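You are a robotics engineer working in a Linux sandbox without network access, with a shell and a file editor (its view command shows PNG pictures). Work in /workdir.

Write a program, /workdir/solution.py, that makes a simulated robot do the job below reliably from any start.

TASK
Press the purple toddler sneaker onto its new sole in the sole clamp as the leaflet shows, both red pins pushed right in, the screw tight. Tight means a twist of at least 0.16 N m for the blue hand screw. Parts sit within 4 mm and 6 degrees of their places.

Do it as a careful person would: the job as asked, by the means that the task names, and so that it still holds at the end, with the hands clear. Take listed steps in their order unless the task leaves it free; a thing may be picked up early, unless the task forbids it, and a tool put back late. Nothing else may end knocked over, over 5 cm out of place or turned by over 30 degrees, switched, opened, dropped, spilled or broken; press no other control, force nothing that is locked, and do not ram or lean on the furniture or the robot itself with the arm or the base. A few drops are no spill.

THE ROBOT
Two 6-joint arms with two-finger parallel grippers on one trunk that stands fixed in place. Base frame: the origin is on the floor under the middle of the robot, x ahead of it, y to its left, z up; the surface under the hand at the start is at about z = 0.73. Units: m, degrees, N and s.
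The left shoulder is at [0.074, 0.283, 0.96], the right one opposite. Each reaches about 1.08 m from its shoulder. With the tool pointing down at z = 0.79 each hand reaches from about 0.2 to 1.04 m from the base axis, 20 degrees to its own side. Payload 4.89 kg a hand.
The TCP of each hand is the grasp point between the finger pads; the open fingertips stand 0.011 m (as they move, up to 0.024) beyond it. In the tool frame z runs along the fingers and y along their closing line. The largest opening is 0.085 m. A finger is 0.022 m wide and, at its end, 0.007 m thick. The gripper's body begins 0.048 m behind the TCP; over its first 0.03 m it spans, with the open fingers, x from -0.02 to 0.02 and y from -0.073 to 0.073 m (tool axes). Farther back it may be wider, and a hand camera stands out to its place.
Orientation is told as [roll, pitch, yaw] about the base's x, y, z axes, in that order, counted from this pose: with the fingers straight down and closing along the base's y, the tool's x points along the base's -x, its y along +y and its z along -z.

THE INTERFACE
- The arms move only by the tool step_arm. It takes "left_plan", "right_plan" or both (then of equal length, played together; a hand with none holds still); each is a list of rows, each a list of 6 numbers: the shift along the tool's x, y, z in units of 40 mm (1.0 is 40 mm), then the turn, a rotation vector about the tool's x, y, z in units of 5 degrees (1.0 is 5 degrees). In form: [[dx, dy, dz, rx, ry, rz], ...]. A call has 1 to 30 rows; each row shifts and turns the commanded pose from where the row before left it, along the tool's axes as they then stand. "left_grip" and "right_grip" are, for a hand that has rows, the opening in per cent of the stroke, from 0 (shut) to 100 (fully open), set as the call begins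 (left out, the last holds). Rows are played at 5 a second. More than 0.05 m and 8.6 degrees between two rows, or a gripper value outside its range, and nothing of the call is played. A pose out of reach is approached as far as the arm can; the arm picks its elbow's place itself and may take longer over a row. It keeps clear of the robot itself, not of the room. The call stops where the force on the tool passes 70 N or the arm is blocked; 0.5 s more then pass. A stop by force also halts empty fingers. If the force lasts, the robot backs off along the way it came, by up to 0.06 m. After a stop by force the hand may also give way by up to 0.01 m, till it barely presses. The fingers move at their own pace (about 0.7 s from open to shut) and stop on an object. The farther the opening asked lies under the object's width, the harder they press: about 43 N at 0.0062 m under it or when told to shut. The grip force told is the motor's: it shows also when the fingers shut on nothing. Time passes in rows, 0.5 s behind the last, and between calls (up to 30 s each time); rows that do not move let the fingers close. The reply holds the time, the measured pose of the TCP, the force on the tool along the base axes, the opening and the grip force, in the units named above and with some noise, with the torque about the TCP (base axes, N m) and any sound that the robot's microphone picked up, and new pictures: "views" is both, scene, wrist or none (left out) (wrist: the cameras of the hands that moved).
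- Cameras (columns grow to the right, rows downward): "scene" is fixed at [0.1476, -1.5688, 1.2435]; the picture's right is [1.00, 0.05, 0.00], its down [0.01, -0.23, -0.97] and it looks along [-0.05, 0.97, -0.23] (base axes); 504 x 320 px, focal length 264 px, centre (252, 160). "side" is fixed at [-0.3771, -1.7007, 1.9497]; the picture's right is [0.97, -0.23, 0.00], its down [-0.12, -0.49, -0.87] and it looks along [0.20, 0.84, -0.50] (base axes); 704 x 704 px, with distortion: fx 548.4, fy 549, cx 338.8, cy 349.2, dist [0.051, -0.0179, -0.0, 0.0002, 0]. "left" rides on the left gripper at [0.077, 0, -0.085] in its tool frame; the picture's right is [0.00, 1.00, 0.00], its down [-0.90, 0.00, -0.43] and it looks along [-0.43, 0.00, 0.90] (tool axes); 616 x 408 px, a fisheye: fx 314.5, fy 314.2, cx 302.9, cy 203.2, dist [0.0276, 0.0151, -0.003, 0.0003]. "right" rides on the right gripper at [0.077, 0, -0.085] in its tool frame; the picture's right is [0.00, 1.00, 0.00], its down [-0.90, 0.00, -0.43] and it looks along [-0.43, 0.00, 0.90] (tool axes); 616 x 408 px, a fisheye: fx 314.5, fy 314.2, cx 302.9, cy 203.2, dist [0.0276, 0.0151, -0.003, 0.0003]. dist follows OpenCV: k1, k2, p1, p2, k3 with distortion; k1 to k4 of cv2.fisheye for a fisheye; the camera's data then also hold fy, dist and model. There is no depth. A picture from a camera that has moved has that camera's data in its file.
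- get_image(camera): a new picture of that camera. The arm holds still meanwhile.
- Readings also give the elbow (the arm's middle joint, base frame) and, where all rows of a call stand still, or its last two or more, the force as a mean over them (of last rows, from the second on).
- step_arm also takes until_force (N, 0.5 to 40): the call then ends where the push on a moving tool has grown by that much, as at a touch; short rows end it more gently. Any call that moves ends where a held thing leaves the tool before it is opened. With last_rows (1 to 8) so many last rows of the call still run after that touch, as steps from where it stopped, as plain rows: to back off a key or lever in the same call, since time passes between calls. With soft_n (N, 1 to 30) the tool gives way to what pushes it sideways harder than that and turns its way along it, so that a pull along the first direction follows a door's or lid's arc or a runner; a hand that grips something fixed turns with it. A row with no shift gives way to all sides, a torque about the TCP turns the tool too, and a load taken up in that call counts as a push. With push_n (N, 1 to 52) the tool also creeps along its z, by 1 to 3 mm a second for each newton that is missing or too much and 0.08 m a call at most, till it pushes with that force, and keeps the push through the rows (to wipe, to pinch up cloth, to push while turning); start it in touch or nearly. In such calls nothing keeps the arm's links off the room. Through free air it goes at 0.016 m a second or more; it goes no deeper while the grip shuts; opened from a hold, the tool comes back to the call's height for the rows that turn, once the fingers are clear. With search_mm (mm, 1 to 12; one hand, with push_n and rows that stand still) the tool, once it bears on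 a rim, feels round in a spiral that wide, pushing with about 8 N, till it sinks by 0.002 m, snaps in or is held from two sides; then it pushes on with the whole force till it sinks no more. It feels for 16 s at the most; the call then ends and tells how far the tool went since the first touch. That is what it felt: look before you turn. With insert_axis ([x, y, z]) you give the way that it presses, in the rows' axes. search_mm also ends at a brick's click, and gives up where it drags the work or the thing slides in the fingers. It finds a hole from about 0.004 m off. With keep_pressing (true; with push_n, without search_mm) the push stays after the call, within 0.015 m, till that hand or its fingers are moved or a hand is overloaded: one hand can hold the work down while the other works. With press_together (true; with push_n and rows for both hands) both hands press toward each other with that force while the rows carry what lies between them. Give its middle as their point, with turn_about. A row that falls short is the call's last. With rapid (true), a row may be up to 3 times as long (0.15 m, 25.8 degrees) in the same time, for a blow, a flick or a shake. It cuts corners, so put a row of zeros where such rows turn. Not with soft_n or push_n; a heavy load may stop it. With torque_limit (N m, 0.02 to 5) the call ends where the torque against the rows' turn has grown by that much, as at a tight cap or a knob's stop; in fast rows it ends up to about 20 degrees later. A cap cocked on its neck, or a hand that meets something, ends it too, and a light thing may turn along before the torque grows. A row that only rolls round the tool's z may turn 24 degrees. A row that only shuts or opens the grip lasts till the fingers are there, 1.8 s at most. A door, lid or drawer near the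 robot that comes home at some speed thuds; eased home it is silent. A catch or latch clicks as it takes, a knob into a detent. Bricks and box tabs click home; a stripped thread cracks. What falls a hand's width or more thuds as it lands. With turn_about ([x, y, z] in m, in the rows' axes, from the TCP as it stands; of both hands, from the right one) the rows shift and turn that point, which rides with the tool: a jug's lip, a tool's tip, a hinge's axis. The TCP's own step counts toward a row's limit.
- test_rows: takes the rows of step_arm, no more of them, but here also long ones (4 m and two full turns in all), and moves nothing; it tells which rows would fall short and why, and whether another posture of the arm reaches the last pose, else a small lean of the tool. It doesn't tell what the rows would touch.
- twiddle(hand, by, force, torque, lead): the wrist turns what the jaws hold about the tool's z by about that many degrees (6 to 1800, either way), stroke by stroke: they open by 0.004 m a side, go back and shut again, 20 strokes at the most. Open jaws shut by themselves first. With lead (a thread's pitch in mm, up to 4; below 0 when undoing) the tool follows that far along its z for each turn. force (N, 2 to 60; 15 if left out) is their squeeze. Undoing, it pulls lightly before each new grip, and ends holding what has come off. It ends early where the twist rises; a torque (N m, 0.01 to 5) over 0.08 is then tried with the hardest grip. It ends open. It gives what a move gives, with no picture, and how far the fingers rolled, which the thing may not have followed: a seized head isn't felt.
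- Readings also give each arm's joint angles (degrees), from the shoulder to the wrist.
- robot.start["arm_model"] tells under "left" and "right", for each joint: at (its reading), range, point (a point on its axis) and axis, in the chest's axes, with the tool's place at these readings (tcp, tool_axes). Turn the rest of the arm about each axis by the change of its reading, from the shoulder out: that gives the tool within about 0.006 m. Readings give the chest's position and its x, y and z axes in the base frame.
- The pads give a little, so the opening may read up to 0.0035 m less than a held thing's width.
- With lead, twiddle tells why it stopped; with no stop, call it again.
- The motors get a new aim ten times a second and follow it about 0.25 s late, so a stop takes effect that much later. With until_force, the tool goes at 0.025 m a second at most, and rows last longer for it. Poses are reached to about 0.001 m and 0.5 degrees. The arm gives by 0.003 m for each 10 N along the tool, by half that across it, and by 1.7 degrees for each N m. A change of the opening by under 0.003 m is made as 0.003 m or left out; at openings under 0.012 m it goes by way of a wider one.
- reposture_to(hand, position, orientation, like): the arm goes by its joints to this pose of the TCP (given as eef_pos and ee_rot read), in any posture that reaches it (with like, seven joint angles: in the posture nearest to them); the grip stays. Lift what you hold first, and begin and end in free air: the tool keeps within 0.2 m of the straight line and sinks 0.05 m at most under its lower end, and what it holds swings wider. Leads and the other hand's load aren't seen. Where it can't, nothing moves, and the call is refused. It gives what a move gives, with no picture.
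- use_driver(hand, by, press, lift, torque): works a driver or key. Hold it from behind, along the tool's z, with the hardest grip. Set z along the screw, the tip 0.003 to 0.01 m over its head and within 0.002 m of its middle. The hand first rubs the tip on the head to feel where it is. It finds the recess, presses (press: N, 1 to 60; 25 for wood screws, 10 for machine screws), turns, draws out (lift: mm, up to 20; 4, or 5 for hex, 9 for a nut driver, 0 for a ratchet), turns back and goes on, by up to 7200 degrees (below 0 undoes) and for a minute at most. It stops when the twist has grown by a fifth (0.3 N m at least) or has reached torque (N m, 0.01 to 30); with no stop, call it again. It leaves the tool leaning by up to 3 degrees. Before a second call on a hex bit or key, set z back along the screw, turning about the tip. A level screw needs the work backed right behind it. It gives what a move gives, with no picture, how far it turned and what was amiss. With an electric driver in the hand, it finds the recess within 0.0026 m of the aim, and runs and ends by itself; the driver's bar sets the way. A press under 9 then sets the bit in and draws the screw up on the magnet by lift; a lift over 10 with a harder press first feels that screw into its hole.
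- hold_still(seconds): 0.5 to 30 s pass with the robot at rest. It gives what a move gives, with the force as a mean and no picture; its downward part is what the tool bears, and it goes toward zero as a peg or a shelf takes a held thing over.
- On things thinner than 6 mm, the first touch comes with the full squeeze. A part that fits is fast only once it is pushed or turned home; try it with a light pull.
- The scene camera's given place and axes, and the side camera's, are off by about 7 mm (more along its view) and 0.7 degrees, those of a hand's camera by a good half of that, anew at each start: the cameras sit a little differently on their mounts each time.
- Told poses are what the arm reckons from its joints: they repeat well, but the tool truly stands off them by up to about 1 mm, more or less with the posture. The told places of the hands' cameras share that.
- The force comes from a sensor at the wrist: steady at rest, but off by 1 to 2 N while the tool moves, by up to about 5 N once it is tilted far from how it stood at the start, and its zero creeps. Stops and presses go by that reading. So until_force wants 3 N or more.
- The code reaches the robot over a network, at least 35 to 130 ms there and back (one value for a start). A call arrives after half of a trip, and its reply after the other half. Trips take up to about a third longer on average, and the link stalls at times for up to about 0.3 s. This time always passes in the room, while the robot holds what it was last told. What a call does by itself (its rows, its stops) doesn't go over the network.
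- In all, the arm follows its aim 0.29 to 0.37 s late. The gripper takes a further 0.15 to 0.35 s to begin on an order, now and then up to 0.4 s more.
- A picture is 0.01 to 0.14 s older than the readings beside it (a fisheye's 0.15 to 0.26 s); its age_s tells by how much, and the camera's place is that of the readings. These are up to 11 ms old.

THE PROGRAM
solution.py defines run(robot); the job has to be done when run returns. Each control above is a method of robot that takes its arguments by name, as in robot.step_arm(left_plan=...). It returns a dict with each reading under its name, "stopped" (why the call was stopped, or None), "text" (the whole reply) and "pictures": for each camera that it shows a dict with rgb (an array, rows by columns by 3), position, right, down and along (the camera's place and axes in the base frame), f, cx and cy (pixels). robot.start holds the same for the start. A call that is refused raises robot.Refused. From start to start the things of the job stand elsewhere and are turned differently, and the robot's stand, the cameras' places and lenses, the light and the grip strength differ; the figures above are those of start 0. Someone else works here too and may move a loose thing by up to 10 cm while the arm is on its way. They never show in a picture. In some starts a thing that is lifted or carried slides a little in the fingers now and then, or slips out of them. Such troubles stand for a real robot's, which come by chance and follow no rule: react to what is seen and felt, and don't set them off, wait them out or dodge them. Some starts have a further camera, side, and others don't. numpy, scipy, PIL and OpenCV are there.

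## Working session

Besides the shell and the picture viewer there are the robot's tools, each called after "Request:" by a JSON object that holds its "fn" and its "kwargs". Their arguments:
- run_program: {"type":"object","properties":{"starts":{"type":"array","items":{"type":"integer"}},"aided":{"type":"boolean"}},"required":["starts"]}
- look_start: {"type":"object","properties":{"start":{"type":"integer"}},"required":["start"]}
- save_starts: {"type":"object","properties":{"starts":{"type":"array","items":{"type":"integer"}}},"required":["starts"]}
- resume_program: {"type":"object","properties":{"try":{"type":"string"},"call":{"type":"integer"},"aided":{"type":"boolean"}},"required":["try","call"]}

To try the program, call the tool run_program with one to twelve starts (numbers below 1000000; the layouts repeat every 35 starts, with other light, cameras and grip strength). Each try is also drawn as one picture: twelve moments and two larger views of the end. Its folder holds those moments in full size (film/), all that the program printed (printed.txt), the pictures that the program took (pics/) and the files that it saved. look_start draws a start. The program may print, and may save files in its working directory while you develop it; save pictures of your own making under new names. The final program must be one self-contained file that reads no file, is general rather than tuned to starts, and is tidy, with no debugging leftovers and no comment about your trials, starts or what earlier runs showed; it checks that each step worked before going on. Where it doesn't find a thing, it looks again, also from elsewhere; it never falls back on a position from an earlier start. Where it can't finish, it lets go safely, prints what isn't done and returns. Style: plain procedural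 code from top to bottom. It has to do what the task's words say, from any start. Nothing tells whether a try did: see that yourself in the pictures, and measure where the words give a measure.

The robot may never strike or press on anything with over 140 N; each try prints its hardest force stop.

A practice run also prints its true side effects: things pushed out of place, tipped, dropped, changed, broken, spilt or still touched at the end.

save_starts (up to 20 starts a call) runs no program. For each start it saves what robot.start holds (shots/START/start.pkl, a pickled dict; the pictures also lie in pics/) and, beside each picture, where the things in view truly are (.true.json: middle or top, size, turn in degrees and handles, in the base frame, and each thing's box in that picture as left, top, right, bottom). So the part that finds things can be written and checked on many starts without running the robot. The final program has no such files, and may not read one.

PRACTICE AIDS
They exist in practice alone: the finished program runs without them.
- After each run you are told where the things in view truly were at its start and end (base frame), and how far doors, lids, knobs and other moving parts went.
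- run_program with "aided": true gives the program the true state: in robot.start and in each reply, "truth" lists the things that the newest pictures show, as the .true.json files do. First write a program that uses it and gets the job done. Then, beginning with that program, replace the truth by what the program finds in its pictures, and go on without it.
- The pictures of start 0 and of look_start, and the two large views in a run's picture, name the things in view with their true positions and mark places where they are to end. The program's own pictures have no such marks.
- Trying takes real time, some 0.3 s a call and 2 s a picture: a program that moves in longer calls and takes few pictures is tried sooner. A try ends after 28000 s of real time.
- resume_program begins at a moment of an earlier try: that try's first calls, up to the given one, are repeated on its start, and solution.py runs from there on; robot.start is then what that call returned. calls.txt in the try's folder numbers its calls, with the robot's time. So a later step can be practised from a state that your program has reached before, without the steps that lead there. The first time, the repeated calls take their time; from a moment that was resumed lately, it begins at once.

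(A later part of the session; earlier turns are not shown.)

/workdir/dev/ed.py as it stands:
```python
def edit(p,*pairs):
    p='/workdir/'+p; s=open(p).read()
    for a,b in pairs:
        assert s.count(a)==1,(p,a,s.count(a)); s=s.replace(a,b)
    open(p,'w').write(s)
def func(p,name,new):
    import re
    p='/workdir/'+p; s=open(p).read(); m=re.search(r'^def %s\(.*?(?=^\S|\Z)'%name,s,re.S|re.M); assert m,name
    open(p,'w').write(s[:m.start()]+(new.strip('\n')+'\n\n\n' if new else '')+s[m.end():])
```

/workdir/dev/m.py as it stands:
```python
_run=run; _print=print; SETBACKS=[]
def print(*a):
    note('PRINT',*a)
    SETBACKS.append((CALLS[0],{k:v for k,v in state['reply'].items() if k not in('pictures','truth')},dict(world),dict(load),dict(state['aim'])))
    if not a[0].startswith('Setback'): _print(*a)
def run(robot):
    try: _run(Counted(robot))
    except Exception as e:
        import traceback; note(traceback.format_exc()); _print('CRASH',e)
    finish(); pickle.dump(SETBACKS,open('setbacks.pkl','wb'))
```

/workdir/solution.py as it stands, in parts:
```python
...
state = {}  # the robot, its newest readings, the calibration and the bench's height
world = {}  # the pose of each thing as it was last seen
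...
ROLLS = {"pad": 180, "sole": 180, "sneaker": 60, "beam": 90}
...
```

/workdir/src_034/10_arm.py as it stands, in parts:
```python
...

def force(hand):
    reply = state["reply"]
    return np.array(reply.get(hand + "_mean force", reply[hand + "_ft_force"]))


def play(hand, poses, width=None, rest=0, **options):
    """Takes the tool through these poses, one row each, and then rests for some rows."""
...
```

```bash
cd /workdir && grep -n "can_take" src/*.py dev/*.py; grep -n -A14 "^def can_take" src/50_plan.py; grep -n "#" solution.py; grep -n "force" dev/tools.py dev/m.py
```

```text
src/50_plan.py:209:def can_take(name, pose, take, everything):
src/50_plan.py:227:        if cost < limit and can_take(name, pose, take, everything) and way_out(hand, end, wide, others)[0] > 1.5:
src/50_plan.py:290:              if name in ROLLS and can_take(name, world[name], take, everything)]
209:def can_take(name, pose, take, everything):
210-    """Whether the open fingers get round the thing without touching it."""
211-    hand, start, width = take["hand"], pose @ take["take"], take["width"] + take["gap"]
212-    if "free" not in take:
213-        take["free"] = room(hand, joints_for(hand, start), width, everything) > 1.2 and way_out(hand, start, width, everything)[0] > 1.2
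214-    return take["free"]
215-
216-
217-def best_transfer(name, pose, takes, goals, way):
218-    """The best of these takes, with the goal to which it brings the thing in along the way, or None."""
219-    others, everything, best = obstacles(name), obstacles(name, more=apply(pose, shape_of(name)["cloud"])), None
220-    pairs = [(take["cost"] + stretch(take["hand"], goal @ take["grip"]), take, goal) for take in takes for goal in goals]
221-    for cost, take, goal in sorted(pairs, key=lambda pair: pair[0]):
222-        hand, end, wide, limit = take["hand"], goal @ take["grip"], take["width"] + GAPS[0], best["cost"] if best else np.inf
223-        if cost >= limit:
17:GAPS = (12.0, 6.0)  # how much wider than a thing the fingers open: as a rule, and where room is short
19:state = {}  # the robot, its newest readings, the calibration and the bench's height
20:world = {}  # the pose of each thing as it was last seen
21:load = {}  # the thing that is held: its name, the hand, its pose in the tool's frame and how it is gripped
32:# ---------------------------------------------------------------- poses
94:# ---------------------------------------------------------------- the shapes of things
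233:# ---------------------------------------------------------------- the arms
345:# ---------------------------------------------------------------- the hand cameras
435:# ---------------------------------------------------------------- fitting shapes to pictures
603:# ---------------------------------------------------------------- finding things
605:# Limits of (pinkness, yellowness), both counted from the colour of the bench.
609:# The ways in which a thing can rest on the bench, the usual one first.
613:# The steps by which the long parts roll over when they fall.
798:# ---------------------------------------------------------------- planning
800:# Where each thing may be gripped: a frame whose y is the closing line, the width there, how far the
801:# fingertips may pass the frame's origin, and what speaks against that grip.
817:# The turns after which a thing looks the same with another side up.
821:SAG = 9.0  # how far a load is taken to hang lower than it was seen
822:LEVERS = np.array([17, 17, 13, 8, 7, 3])  # how far a degree of each joint moves the hand at most
1160:# ---------------------------------------------------------------- moving and looking
1162:# Views of the bench: x, y to the hand's own side, height over the bench, yaw and lean.
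1326:# ---------------------------------------------------------------- taking and putting
1328:# How far beside its place a part is offered, attempt by attempt: along the clamp, and across that.
1330:# The parts that a hole guides, and how far short of their places and beside them they may be let go.
1332:# How far a load may have sunk in the fingers, and swung about their closing line.
1543:# ---------------------------------------------------------------- the job
1545:# Where each part goes, in the clamp's frame (x to the toe, y away from the robot), and from where it comes in.
1556:SCREW_HOME = 180.5  # the height of the handle once the screw is down
1558:TWIST = 0.26  # N m
dev/tools.py:22:            if max(length(out[h+'_ft_force']) for h in HANDS)>35: t.append('FORCE %s %s'%(out['left_ft_force'],out['right_ft_force']))
```

```bash
cd /workdir && python - <<'E'
exec(open('dev/ed.py').read())
edit('src/50_plan.py',
 ('def can_take(name, pose, take, everything):','def can_take(pose, take, everything):'),
 ('if cost < limit and can_take(name, pose, take, everything)','if cost < limit and can_take(pose, take, everything)'),
 ('if name in ROLLS and can_take(name, world[name], take, everything)','if name in ROLLS and can_take(world[name], take, everything)'))
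edit('src/10_arm.py',
 ('''def force(hand):
    reply = state["reply"]
    return np.array(reply.get(hand + "_mean force", reply[hand + "_ft_force"]))


''',''))
E
cat >> dev/tools.py <<'E'


def force(hand):
    reply = state["reply"]
    return np.array(reply.get(hand + "_mean force", reply[hand + "_ft_force"]))
E
diff -r src src_034; sh final.sh; sed -n 475,1130p solution.py
```

```text
diff -r src/10_arm.py src_034/10_arm.py
66a67,71
> def force(hand):
>     reply = state["reply"]
>     return np.array(reply.get(hand + "_mean force", reply[hand + "_ft_force"]))
> 
> 
diff -r src/50_plan.py src_034/50_plan.py
209c209
< def can_take(pose, take, everything):
---
> def can_take(name, pose, take, everything):
227c227
<         if cost < limit and can_take(pose, take, everything) and way_out(hand, end, wide, others)[0] > 1.5:
---
>         if cost < limit and can_take(name, pose, take, everything) and way_out(hand, end, wide, others)[0] > 1.5:
290c290
<               if name in ROLLS and can_take(world[name], take, everything)]
---
>               if name in ROLLS and can_take(name, world[name], take, everything)]
 1735 11273 86346 /workdir/solution.py
        ends = (boxes - eye)[:, :, None] / (apply(inverse(tool), points) - eye + 1e-9)
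        enter, leave = ends.min(1).max(-1), ends.max(1).min(-1)
        hidden |= ((enter < leave) & (enter < 1) & (leave > 0)).any(0)
    return hidden


def free_pixels(view):
    """One where the picture shows the room; zero on the hand and along the picture's rim."""
    if "free" not in view:
        rows, columns = view["rgb"].shape[:2]
        pixels = np.stack(np.meshgrid(np.arange(2, columns, 4), np.arange(2, rows, 4)), -1)
        hidden = behind_hands(view, apply(camera(view), 500 * rays(view, pixels.reshape(-1, 2))))
        view["free"] = np.pad(cv2.resize(np.uint8(~hidden).reshape(pixels.shape[:2]), (columns - 2, rows - 2)), 1)
    return view["free"]


def in_sight(view, points, scene):
    """Which points lie in the picture, hidden neither by the hand nor by a thing of the scene."""
    pixels, eye = project(view, points), camera(view)[:3, 3]
    seen = ((pixels > 3) & (pixels < np.array(view["rgb"].shape[1::-1]) - 4)).all(1) & ~behind_hands(view, points)
    sights = (points - eye - 1.5 * unit(points - eye)).astype(np.float32)
    for name, pose in scene.items():
        corners = apply(pose, shape_of(name)["triangles"]) - eye
        middle = (corners.min((0, 1)) + corners.max((0, 1))) / 2
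        near = np.flatnonzero(seen & (length(np.cross(unit(sights), middle)) < length(corners - middle).max()))
        if len(near):
            walls = np.cross(np.roll(corners, -1, 1), np.roll(corners, -2, 1))
            walls /= (walls[:, 0] * corners[:, 0]).sum(1)[:, None, None] + 1e-9
            a, b, c = walls.transpose(1, 0, 2).astype(np.float32) @ sights[near].T
            seen[near] = ~((a > 0) & (b > 0) & (c > 0) & (a + b + c > 1)).any(0)
    return seen


def visible_edges(view, name, pose, most=300):
    """Points of the thing's outline and creases that the view shows, and the way each edge runs."""
    shape = shape_of(name)
    sight = unit(apply(inverse(pose), camera(view)[:3, 3]) - shape["edge"])
    facing = np.einsum("nij,nj->ni", shape["sides"], sight) > 0
    across = length(np.cross(sight, shape["along"]))
    chosen = np.flatnonzero(facing.any(1) & (creases(shape) | ~facing.all(1)) & (across > np.arange(len(across)) * 0.618 % 1))
    chosen = chosen[np.unique(np.linspace(0, len(chosen) - 1, min(most, len(chosen))).astype(int))]
    lifted = apply(pose, shape["edge"][chosen] + 0.3 * unit(shape["sides"][chosen].sum(1)))
    chosen = chosen[in_sight(view, lifted, {**world, name: pose})]
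    return apply(pose, shape["edge"][chosen]), shape["along"][chosen] @ pose[:3, :3].T


def contrast(change, colour):
    """The size of a change of colour; a change of hue counts more than one of brightness, as a shadow makes."""
    brightness = (change * unit(colour)).sum(-1)
    return np.sqrt(np.maximum(12 * (change * change).sum(-1) - 11 * brightness * brightness, 0))


def edges_near(view, points, along, span):
    """Looks across each edge point for the four best edges: the way across, and their offsets and weights."""
    pixels = project(view, points)
    tangent = unit(project(view, points + 0.1 * along) - pixels)
    normal, offsets = tangent[:, ::-1] * [1, -1], np.arange(-span - 2, span + 3)
    line = pixels[:, None] + offsets[:, None] * normal[:, None]
    before, on, after = (sample(view["smooth"], line + step * tangent[:, None]) for step in (-1.5, 0, 1.5))
    colour = (before + on + after) / 3
    across, lengthwise = contrast(np.gradient(colour, axis=1), colour), contrast((after - before) / 3, colour)
    strength = across / (length(cv2.blur(colour, (7, 1))) + 40)
    weight = np.maximum(0, strength - 0.01) / (strength + 0.03) * across ** 2 / (across ** 2 + 2 * lengthwise ** 2 + 1e-6)
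    left, peak, right = across[:, 1:-3], across[:, 2:-2], across[:, 3:-1]
    weight = weight[:, 2:-2] * ((peak > left) & (peak >= right))
    place = offsets[2:-2] + np.clip((right - left) / (2 * abs(2 * peak - left - right) + 1e-6), -0.5, 0.5)
    best = np.argsort(-weight, axis=1)[:, :4]
    return normal, np.take_along_axis(place, best, 1), np.take_along_axis(weight, best, 1)


def edge_equations(name, pose, views, frame, spread):
    """How each edge point moves across its edge with each freedom of the pose, and the edges found near it."""
    parts = []
    for view in views:
        points, along = visible_edges(view, name, pose, max(200, 700 // len(views)))
        if len(points) > 4:
            axes = frame[:3, :3].T[:, None]
            moves = np.concatenate([axes + 0 * points, np.radians(np.cross(axes, points - frame[:3, 3]))])
            flow = (project(view, points + 0.01 * moves) - project(view, points)) * 100 * spread[:, None, None]
            normal, place, weight = edges_near(view, points, along, int(np.clip(1.5 * length(flow).max(0).mean() + 3, 4, 45)))
            parts.append(((flow * normal).sum(-1).T, place, weight))
    return [np.concatenate(column) for column in zip(*parts)]


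def rough_step(slope, place, weight):
    """Tries many changes of the pose, ever nearer to the best ones."""
    chance, offsets = np.random.default_rng(0), np.arange(-60, 60.1, 0.5)
    best, size = np.zeros((1, 6)), length(slope).mean()
    for scatter in (0.9, 0.35, 0.15, 0.06):
        blur = max(0.8, 0.3 * scatter * size)
        table = (weight[..., None] / (1 + ((place[..., None] - offsets) / blur) ** 2)).max(1)
        tries = np.concatenate([best, np.resize(best, (500, 6)) + scatter * chance.standard_normal((500, 6))])
        columns = np.clip(2 * tries @ slope.T + 120.5, 0, len(offsets) - 1).astype(int)
        best = tries[np.argsort(-table[np.arange(len(table)), columns].sum(1))[:25]]
    return best[0]


def fit(name, pose, views, spread, frame=None):
    """Moves a thing till its edges lie on those of the pictures; gives its pose and how well they agree.

    spread tells how far it may be off along and about the frame's axes, by default the base's, in its middle.
    """
    if frame is None:
        frame = shift(*middle(name, pose)[:3, 3])
    spread, gone, agreement = np.array(spread, float), np.zeros(6), 0.0
    for share in (1.0, 0.3, 0.1):
        equations = edge_equations(name, pose, views, frame, share * spread)
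        if not equations:
            return pose, 0.0
        slope, place, weight = equations
        step = rough_step(slope, place, weight) if share > 0.2 else np.zeros(6)
        for blur in np.linspace(2.0, 1.0, 10):
            pull = weight / (1 + ((place - (slope @ step)[:, None]) / (1.5 * blur)) ** 2) ** 2
            nearest = np.take_along_axis(place, pull.argmax(1)[:, None], 1)[:, 0]
            weighted = slope.T * pull.max(1)
            step = np.linalg.solve(weighted @ slope + 6 * share ** 2 * np.eye(6), weighted @ nearest - 6 * share * gone)
        gone += share * step
        change = share * step * spread
        pose = frame @ shift(*change[:3]) @ turn(*change[3:]) @ inverse(frame) @ pose
        agreement = pull.max(1).sum() / (len(pull) + 10)
    return pose, agreement


# ---------------------------------------------------------------- finding things

# Limits of (pinkness, yellowness), both counted from the colour of the bench.
COLOURS = {"red": ((0.25, -0.38), (2, 0.2)), "purple": ((0.15, -2), (1, -0.33)), "blue": ((-0.4, -2), (0.12, -0.44)),
           "yellow": ((-1, 0.3), (0, 2)), "tan": ((0.04, -0.1), (0.14, 0.15)), "wood": ((-0.07, 0.045), (0.05, 0.4)),
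           "grey": ((-0.12, -0.45), (0.12, -0.11)), "pale": ((-0.08, -0.16), (0.05, 0.15)), "warm": ((-0.1, -0.1), (0.1, 0.5))}
# The ways in which a thing can rest on the bench, the usual one first.
RESTS = {"pin": [shift(z=9), shift(z=14) @ turn(x=90), shift(z=18) @ turn(y=-90)],
         "screw": [shift(z=8.8) @ turn(y=-97), shift(z=66), shift(z=7) @ turn(y=180)],
         "block": [shift(), shift(0, 35, 13.5) @ turn(x=90), shift(-35, 0, 26) @ turn(y=90)]}
# The steps by which the long parts roll over when they fall.
ROLLS = {"pad": 180, "sole": 180, "sneaker": 60, "beam": 90}
CELL = 2.0
ON_BENCH = (4, 4, 0, 0, 0, 6)


def rests_of(name):
    return RESTS.get(kind_of(name), [shift()])


def hues(view):
    red, green, blue = np.moveaxis(np.log(cv2.GaussianBlur(view["smooth"], (0, 0), 1.0) + 8), 2, 0)
    return np.dstack([red - green - 0.55 * (green - blue), green - blue])


def bench_hue(views):
    """The commonest warm colour in these views."""
    found = np.concatenate([hues(view)[::4, ::4][view["smooth"][::4, ::4, 0] > 50] for view in views])
    return np.median(found[found[:, 1] > 0.12], axis=0)


def painted(view, colour):
    """Where the view shows this colour."""
    if colour not in view:
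        view[colour] = cv2.inRange(hues(view) - state["hue"][view["hand"]], *COLOURS[colour])
    return view[colour]


def colour_share(name, pose, views, tint=None):
    """How much of the thing would be in sight, and how much of that has its colours, or this tint."""
    shape = shape_of(name)
    every = len(shape["skin"]) // 400 + 1
    points, colours = apply(pose, shape["skin"][::every]), shape["colour"][::every]
    normals, sums = shape["normal"][::every] @ pose[:3, :3].T, np.zeros(2)
    for view in views:
        facing = np.maximum(0, (unit(camera(view)[:3, 3] - points) * normals).sum(1))
        weight = facing * in_sight(view, points, {**world, name: pose}) / facing.sum()
        right = sum(sample(painted(view, tint or colour), project(view, points)[None])[0] / 255 * (colours == colour)
                    for colour in set(colours))
        sums += weight.sum(), weight @ right
    return sums[0], sums[1] / (sums[0] + 0.05)


def good_views(name, pose, views, count):
    """The views that show most of the thing, from nearby."""
    points = some_points(name, pose)
    others = {other: place for other, place in world.items() if other != name}
    worth = [in_sight(view, points, others).mean() ** 2 / length(camera(view)[:3, 3] - points.mean(0)) for view in views]
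    return [views[i] for i in np.argsort(worth)[::-1][:count] if worth[i] > 0]


def bench_map(views, points, reading):
    """The mean of what the views read at a grid of points; near views count more."""
    votes, voters = 0.0, 0.3
    for view in views:
        pixels = project(view, points)
        weight = cv2.erode(sample(free_pixels(view), pixels), None) * (350 / length(points - camera(view)[:3, 3]))
        votes, voters = votes + weight[..., None] * reading(view, pixels), voters + weight[..., None]
    return np.float32(votes / voters)


def doubled(x, y):
    """A direction at twice its angle, so that opposite ones are the same."""
    return np.stack([x * x - y * y, 2 * x * y], -1)


def edge_directions(view, pixels):
    flat = sample(cv2.GaussianBlur(view["smooth"], (0, 0), 1.0), pixels)
    hue = unit(flat)
    changes = [3.5 * change - 2.5 * hue * (change * hue).sum(-1, keepdims=True) for change in np.gradient(flat, axis=(0, 1))]
    across = doubled(*changes).sum(-2) / (length(flat)[..., None] + 40) ** 2
    return -across / (length(across)[..., None] + 0.0016)


def patch_filter(points, size):
    """A filter that answers to a patch shaped like these points from above."""
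    inside = np.zeros((2 * size + 1, 2 * size + 1), np.uint8)
    inside[tuple(np.round(points[:, :2] / CELL + size).astype(int).T)] = 1
    inside = cv2.morphologyEx(inside, cv2.MORPH_CLOSE, np.ones((5, 5), np.uint8))
    around = cv2.dilate(inside, cv2.getStructuringElement(cv2.MORPH_ELLIPSE, (11, 11))) - inside
    return (inside / inside.sum() - around / around.sum())[..., None]


def outline_filter(points, along, size):
    """A filter that answers to edges through these points."""
    directions, out = doubled(along[:, 0], along[:, 1]), np.zeros((2 * size + 1, 2 * size + 1, 2))
    np.add.at(out, tuple(np.round(points[:, :2] / CELL + size).astype(int).T), directions - 0.7 * directions.mean(0))
    return 2.5 * out / len(points)


def likely_poses(name, rest, views, area, count):
    """The places in the area where colours and outline fit the thing best."""
    shape = shape_of(name)
    grid = np.stack(np.meshgrid(*(np.arange(*span, CELL) for span in area[:2]), [state["bench"]], indexing="ij"), -1)[:, :, 0]
    skin, edge, along = apply(rest, shape["skin"]), apply(rest, shape["edge"]), shape["along"] @ rest[:3, :3].T
    level = creases(shape) & (abs(along[:, 2]) < 0.3)
    top = max(set(edge[level, 2].round()), key=lambda z: (abs(edge[level, 2] - z) < 1.5).sum() * (1.3 if z > 5 else 1))
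    rim = level & (abs(edge[:, 2] - top) < 3)
    upper = shape["normal"] @ rest[2, :3] > -0.5
    patches = {colour: skin[upper & (shape["colour"] == colour)] for colour in set(shape["colour"][upper])}
    maps = [np.mean([bench_map(views, grid + [0, 0, height], lambda view, pixels: sample(painted(view, colour), pixels)[..., None] / 255)
                     for height in set(np.minimum(np.percentile(points[:, 2], [30, 60]), top).round())], axis=0)
            for colour, points in patches.items()]
    maps = cv2.split(np.dstack(maps + [bench_map(views, grid + [0, 0, top], edge_directions)]))
    size, yaws, scores = int(length(skin[:, :2]).max() / CELL) + 8, np.arange(*area[2], 5), []
    for yaw in yaws:
        spin = turn(z=yaw)
        filters = [patch_filter(apply(spin, points), size) for points in patches.values()]
        filters = cv2.split(np.dstack(filters + [outline_filter(apply(spin, edge[rim]), apply(spin, along[rim]), size)]))
        scores.append(sum(cv2.filter2D(one, -1, other, borderType=cv2.BORDER_REPLICATE) for one, other in zip(maps, filters)))
    poses, scores = [], np.array(scores)
    for _ in range(count):
        k, i, j = np.unravel_index(scores.argmax(), scores.shape)
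        if scores[k, i, j] > 0.2:
            poses.append(shift(*grid[i, j]) @ turn(z=yaws[k]) @ rest)
        scores[np.arange(k - 8, k + 9) % len(yaws), max(i - 15, 0):i + 16, max(j - 15, 0):j + 16] = 0
    return poses


def score_of(name, pose, views, agreement):
    """How convincing a fit is: less so where the thing would be mostly hidden or sunk into the bench.

    The block is often no yellower than the bench, so any warm colour counts for it.
    """
    seen, share = colour_share(name, pose, views)
< truncated lines 280-412 >
...return least


def effort(hand, way):
    """What speaks against a way for a load: its length, the more so where it is high or near the bench's edge."""
    joints = np.concatenate([np.linspace(a, b, 5) for a, b in zip(way, way[1:])])
    points = apply(inverse(world["clamp"]), [links_at(hand, angles)[0][:3, 3] for angles in joints])
    risk = 1 + (points[:, 2] / 80) ** 2 + np.maximum(0, abs(points[:, 1] + 110) - 60) / 30
    return (length(np.diff(points, axis=0)) + length(np.diff(joints, axis=0))) @ (risk[1:] + risk[:-1]) + 100 * len(way)


def route(hand, start, goal, width, things, carried):
    """Joint angles to swing through from start to goal without touching anything, or None."""
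    def clear(a, b):
        share, sweep = 0.0, abs(b - a) @ LEVERS + 1
        while share < 1:
            gap = room(hand, a + share * (b - a), width, things, carried)
            if gap < min(15, *(least + 0.1 * abs(a + share * (b - a) - end) @ LEVERS for end, least in ends)):
                return False
            share += max(gap, 5) / sweep
        return True

    def jolted(joints, size, rise):
        tool = links_at(hand, joints)[0]
        step = chance.random() * chance.normal((np.clip(730 - tool[0, 3], -70, 20), 0, rise, 0, 0, 0), size * np.repeat([70, 8], 3))
        return joints_for(hand, nudged(tool, step[:3], step[3:]), bend=8)

    def shortened(way):
        if len(way) < 3:
            return way
        last = next((i for i in range(len(way) - 1, 1, -1) if clear(way[0], way[i])), 1)
        return way[:1] + shortened(way[last:])

    def improved(way):
        for _ in range(0 if carried is None else 400):
            first = chance.integers(len(way) - 1)
            last = min(first + chance.choice([1, 2, 2, 2, 3]), len(way) - 1)
            joints = jolted(chance.dirichlet(np.ones(last - first + 1)) @ way[first:last + 1], chance.random(), 0)
            if joints is not None and effort(hand, [way[first], joints, way[last]]) < effort(hand, way[first:last + 1]) - 20:
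                if room(hand, joints, width, things, carried) > 15 and clear(joints, way[last]) and clear(joints, way[first]):
                    way = way[:first + 1] + [joints] + way[last:]
        return way

    chance, trees = state["chance"], ([[start]], [[goal]])
    ends = [(end, min(0.7 * gap, gap - 2)) for end in (start, goal) for gap in [room(hand, end, width, things, carried)]]
    if clear(start, goal):
        return improved([start, goal])
    for attempt in range(3000):
        growing, other = trees[attempt % 2], trees[1 - attempt % 2]
        way = growing[int(len(growing) * chance.random() ** 2)]
        joints = jolted(way[-1], min(1, 0.3 + attempt / 60), 90)
        if joints is not None and clear(way[-1], joints):
            growing.append(way + [joints])
            for rest in other[:1] + other[1:][-2:]:
                if clear(joints, rest[-1]):
                    return improved(shortened((growing[-1] + rest[::-1])[::1 - 2 * (attempt % 2)]))
    return None


def raised(hand, pose, height):
    """A tool pose that much higher, and drawn back as far as the arm's reach demands."""
    poses = [nudged(pose, (-back * height, 0, height)) for back in (0, 0.15, 0.3, 0.6)]
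    return next((pose for pose in poses if joints_for(hand, pose, bend=6) is not None), poses[-1])


def way_out(hand, pose, width, things, distance=55):
    """The room on the best straight way by which open fingers leave this pose, and the pose at its end."""
    best = -1.0, None
    for angle in np.radians([0, 25, -25, 50, -50, 80, -80]):
        poses = [pose @ shift(gone * np.sin(angle), 0, -gone * np.cos(angle)) for gone in np.linspace(distance, 8, 5)]
        if joints_for(hand, poses[0]) is not None:
            gaps = [room(hand, joints_for(hand, step), width, things) for step in poses]
            least = min(min(gaps), gaps[0] / 2)
            if least > best[0] + 1:
                best = least, poses[0]
            if least > 4:
                break
    return best


def grips_on(name, pose, every):
    """The ways to take a thing from the bench, or every so many of them, as tool poses in the thing's frame.

    The fingers may come a little askew ("take"); the thing then lines up as they shut ("grip").
    """
    for (frame, width, depth, cost), lean, flip in itertools.product(GRIPS[kind_of(name)], range(-180, 180, 10 * every), (0, 180)):
        grip = frame @ turn(y=lean) @ turn(z=flip) @ turn(y=180)
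        tool = pose @ grip
        if tool[2, 2] > -0.45 or abs(tool[2, 1]) > 0.5:
            continue
        for yaw, roll in SKEWS[::every ** 2]:
            take = nudged(tool, 0, roll * np.cross(tool[:3, 1], (0, 0, 1)) + (0, 0, yaw))
            across, closing, down = abs(take[2, :3])
            ahead = 7 * take[2, 0] * down
            lowest = take[2, 3] - (11 - abs(ahead)) * across - (width / 2 + 10) * closing
            passing = min(depth, (lowest - state["bench"] - 1.5) / down)
            if passing - width / 2 * np.radians(abs(roll)) > -2:
                back = shift(ahead, 0, passing - finger_reach(width))
                yield {"take": inverse(pose) @ take @ back, "grip": grip @ back, "width": width,
                       "cost": cost + (depth - passing) / 3 + abs(yaw) / 4 + abs(roll) / 3}


def stretch(hand, pose):
    """What speaks against a tool pose for the arm: a lean, and joints near their ends."""
    joints = joints_for(hand, pose, bend=16)
    if joints is None or abs(joints[5]) > 172:
        return np.inf
    return 2 * (1 + pose[2, 2]) + max(0, 32 - joints[2]) / 8 + max(0, abs(joints[5]) - 160) / 10


def crowding(hand, pose, width, things):
    """What speaks against a tool pose for lack of room."""
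    gap = room(hand, joints_for(hand, pose), width, things)
    return max(0, 12 / (gap - 1) - 1.8) if gap > 2.5 else np.inf


def repeating(pose):
    """What speaks against a tool pose for being much like those that were tried on this part before."""
    return sum(max(0, 4 - max(apart(pose, tried)) / 6) for tried in state["tried"])


def takes_of(name, pose, every=1):
    """The ways in which either hand has the reach and the room to take a thing at this pose."""
    others, takes = obstacles(name), []
    for hand, plan in itertools.product(HANDS, grips_on(name, pose, every)):
        cost = plan["cost"] + stretch(hand, pose @ plan["take"]) + max(0, -SIDE[hand] * pose[1, 3]) / 150
        if cost < np.inf:
            cost += repeating(pose @ plan["take"])
            for gap in GAPS:
                crowded = crowding(hand, pose @ plan["take"], plan["width"] + gap, others) + GAPS[0] - gap
                if crowded < np.inf:
                    takes.append({**plan, "cost": cost + crowded, "hand": hand, "gap": gap})
                    break
    return takes


def can_take(pose, take, everything):
    """Whether the open fingers get round the thing without touching it."""
    hand, start, width = take["hand"], pose @ take["take"], take["width"] + take["gap"]
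    if "free" not in take:
        take["free"] = room(hand, joints_for(hand, start), width, everything) > 1.2 and way_out(hand, start, width, everything)[0] > 1.2
    return take["free"]


def best_transfer(name, pose, takes, goals, way):
    """The best of these takes, with the goal to which it brings the thing in along the way, or None."""
    others, everything, best = obstacles(name), obstacles(name, more=apply(pose, shape_of(name)["cloud"])), None
    pairs = [(take["cost"] + stretch(take["hand"], goal @ take["grip"]), take, goal) for take in takes for goal in goals]
    for cost, take, goal in sorted(pairs, key=lambda pair: pair[0]):
        hand, end, wide, limit = take["hand"], goal @ take["grip"], take["width"] + GAPS[0], best["cost"] if best else np.inf
        if cost >= limit:
            break
        cost += stretch(hand, nudged(end, way)) / 2 + 2 * (room(hand, joints_for(hand, end), take["width"], others) < 0.5)
        cost += max(crowding(hand, nudged(end, share * way), wide, others) for share in (0, 0.6, 1.3))
        if cost < limit and can_take(pose, take, everything) and way_out(hand, end, wide, others)[0] > 1.5:
            best = {**take, "cost": cost, "goal": goal}
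    return best


def free_spots(name, rest=None):
    """Poses on the bench in front of the clamp where the thing would lie clear of the others, the roomiest first."""
    others, spots = obstacles(name), []
    for x, y, yaw in itertools.product(range(-300, 301, 50), range(-210, -60, 35), range(0, 360, 45)):
        pose = world["clamp"] @ shift(x, y) @ turn(z=yaw) @ (rests_of(name)[0] if rest is None else rest)
        points = apply(pose, shape_of(name)["cloud"][::4])
        gap = min(40, others.query(points, distance_upper_bound=40)[0].min())
        if gap > 10 and apply(inverse(world["clamp"]), points)[:, 1].min() > -262:
            spots.append((apart(pose, world[name])[0] / 10 + abs(x) / 20 + abs(y + 130) / 10 - gap, pose))
    sides = [shift(), *FLIPS.get(kind_of(name), [])]
    return [pose @ side for _, pose in sorted(spots, key=lambda spot: spot[0]) for side in sides]


def best_detour(name, takes, goals, way):
    """The best transfer to a free spot from which the thing can be taken again and brought to a goal, or None."""
    plans, spots = [], free_spots(name)[:90]
    for spot in spots:
        upright = [take for take in takes if spot[2, :3] @ take["grip"][:3, 2] < -0.3]
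        first = upright and best_transfer(name, world[name], upright, [spot], np.array([0, 0, 30.0]))
        second = first and best_transfer(name, spot, takes_of(name, spot), goals, way)
        if second:
            plans.append({**first, "cost": first["cost"] + second["cost"]})
        if len(plans) == 6:
            break
    return min(plans, key=lambda plan: plan["cost"], default=None)


def best_removal(name, takes):
    """The best transfer that takes a thing out of a corner to a free spot, the same side up, or None."""
    rest = max(tumbles(name, 0), key=lambda rest: rest[2, :3] @ world[name][2, :3])
    spots = [spot for spot in free_spots(name, rest)[:40] if apart(middle(name, spot), middle(name, world[name]))[0] > 80]
    return best_transfer(name, world[name], takes, spots[:12], np.array([0, 0, 30.0]))


def meeting(name, first, second):
    """A pose in the air at which the second grip can take a thing over from the first, or None."""
    left, right = (plan["grip"] for plan in sorted((first, second), key=lambda plan: plan["hand"]))
    up, side = -unit(left[:3, 2] + right[:3, 2]), unit(right[:3, 2] - left[:3, 2])
    frame = shift(*(left[:3, 3] + right[:3, 3]) / 2)
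    frame[:3, :3] = np.c_[np.cross(side, up), side, up]
    others, cloud = obstacles(name), shape_of(name)["cloud"]
    for height, lean in itertools.product((130, 180, 230), (0, 25, 50)):
        pose = shift(*apply(world["clamp"], (0, -150, height))) @ turn(y=-lean) @ inverse(frame)
        joints = {plan["hand"]: joints_for(plan["hand"], pose @ plan["grip"]) for plan in (first, second)}
        if all(room(plan["hand"], joints[plan["hand"]], OPEN, others, apply(inverse(plan["grip"]), cloud)) > 20 for plan in (first, second)):
            for one, other in ((first, second), (second, first)):
                arm, width = arm_cloud(other["hand"], 8, joints[other["hand"]], other["width"]), one["width"] + GAPS[0]
                things = obstacles(name, more=np.concatenate([arm, apply(pose, cloud)]))
                if room(one["hand"], joints[one["hand"]], width, things) < 2 or way_out(one["hand"], pose @ one["grip"], width, things)[0] < 2:
                    return None
            return pose
    return None


def best_handover(name, takes):
    """The best way to turn a thing right side up: one hand takes it, the other takes it over and lays it down."""
    everything = obstacles()
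    firsts = [take for take in sorted(takes, key=lambda take: take["cost"])[::len(takes) // 300 + 1]
              if name in ROLLS and can_take(world[name], take, everything)]
    for spot in free_spots(name)[:40:8] if firsts else []:
        seconds = [take for take in takes_of(name, spot) if np.allclose(take["take"], take["grip"])]
        pairs = [(first["cost"] + second["cost"], first, second) for first in firsts for second in seconds
                 if first["hand"] != second["hand"] and abs(first["grip"][:3, 2] @ second["grip"][:3, 2]) < 0.45
                 and length(first["grip"][:3, 3] - second["grip"][:3, 3]) > 50]
        for _, first, second in sorted(pairs, key=lambda pair: pair[0])[::len(pairs) // 300 + 1]:
            pose = meeting(name, first, second)
            if pose is not None:
                return {**first, "goal": spot, "meeting": pose, "second": second}
    return None


def awkwardness(name, pose):
    """What speaks against a pose for a thing that is to be taken."""
    cloud = apply(pose, shape_of(name)["cloud"][::3])
    astray = np.maximum(0, abs(apply(inverse(world["clamp"]), cloud.mean(0))[:2] - (0, -80)) - (330, 110)).sum()
    return astray / 3 - min(30, np.percentile(obstacles(name).query(cloud)[0], 20)) / 2 - min(25, 5 * len(takes_of(name, pose, 3)))


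def contacts(cloud, angle):
    """Where to meet a thing to push it this way, as frames that head along x, with their costs, the best first."""
    frame = shift(*cloud[:, :2].mean(0), max(cloud[:, 2].min(), state["bench"])) @ turn(z=angle)
    local, found = apply(inverse(frame), cloud), []
    for aside, height in itertools.product(range(-120, 121, 10), (2.5, 20, 35)):
        met = local[(abs(local[:, 1] - aside) < 12) & (local[:, 2] > height - 2)]
        if ((abs(met[:, 1] - aside) < 4) & (met[:, 2] > height + 1.5)).any():
            contact = frame @ shift(met[:, 0].min(), aside, height)
            found.append((abs(aside) / 8 + height / 8 + 3 * repeating(contact), contact))
    return sorted(found, key=lambda contact: contact[0])[:12]


def pushes(contact, everything, others):
    """The pushes for which shut fingers have the reach and the room: how far the thing goes, the hand, its start and its end."""
    def free(pose, things):
        return all(room(hand, joints_for(hand, raised(hand, pose, height)), 0, things) > 2.5 for height in (0, 20, 45))

    farthest = 0
    for roll, lean, hand, yaw in itertools.product((0, 30, -30), range(0, 61, 15), HANDS[::-1 if contact[1, 3] < 0 else 1], (0, 90, 180, 270)):
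        tips = nudged(contact @ turn(z=yaw) @ turn(y=180), (0, 0, np.hypot(roll, lean) / 6), (roll, -lean, 0)) @ shift(z=-finger_reach(0))
        starts = (nudged(tips, -back * contact[:3, 0]) for back in (16, 26, 42))
        start = next((start for start in starts if farthest < 210 and free(start, everything)), None)
        for gone in range(0, 211, 30):
            end = nudged(tips, (gone - 10) * contact[:3, 0])
            if start is None or not free(end, others):
                break
            if gone > farthest:
                farthest = gone
                yield gone, hand, start, end
```

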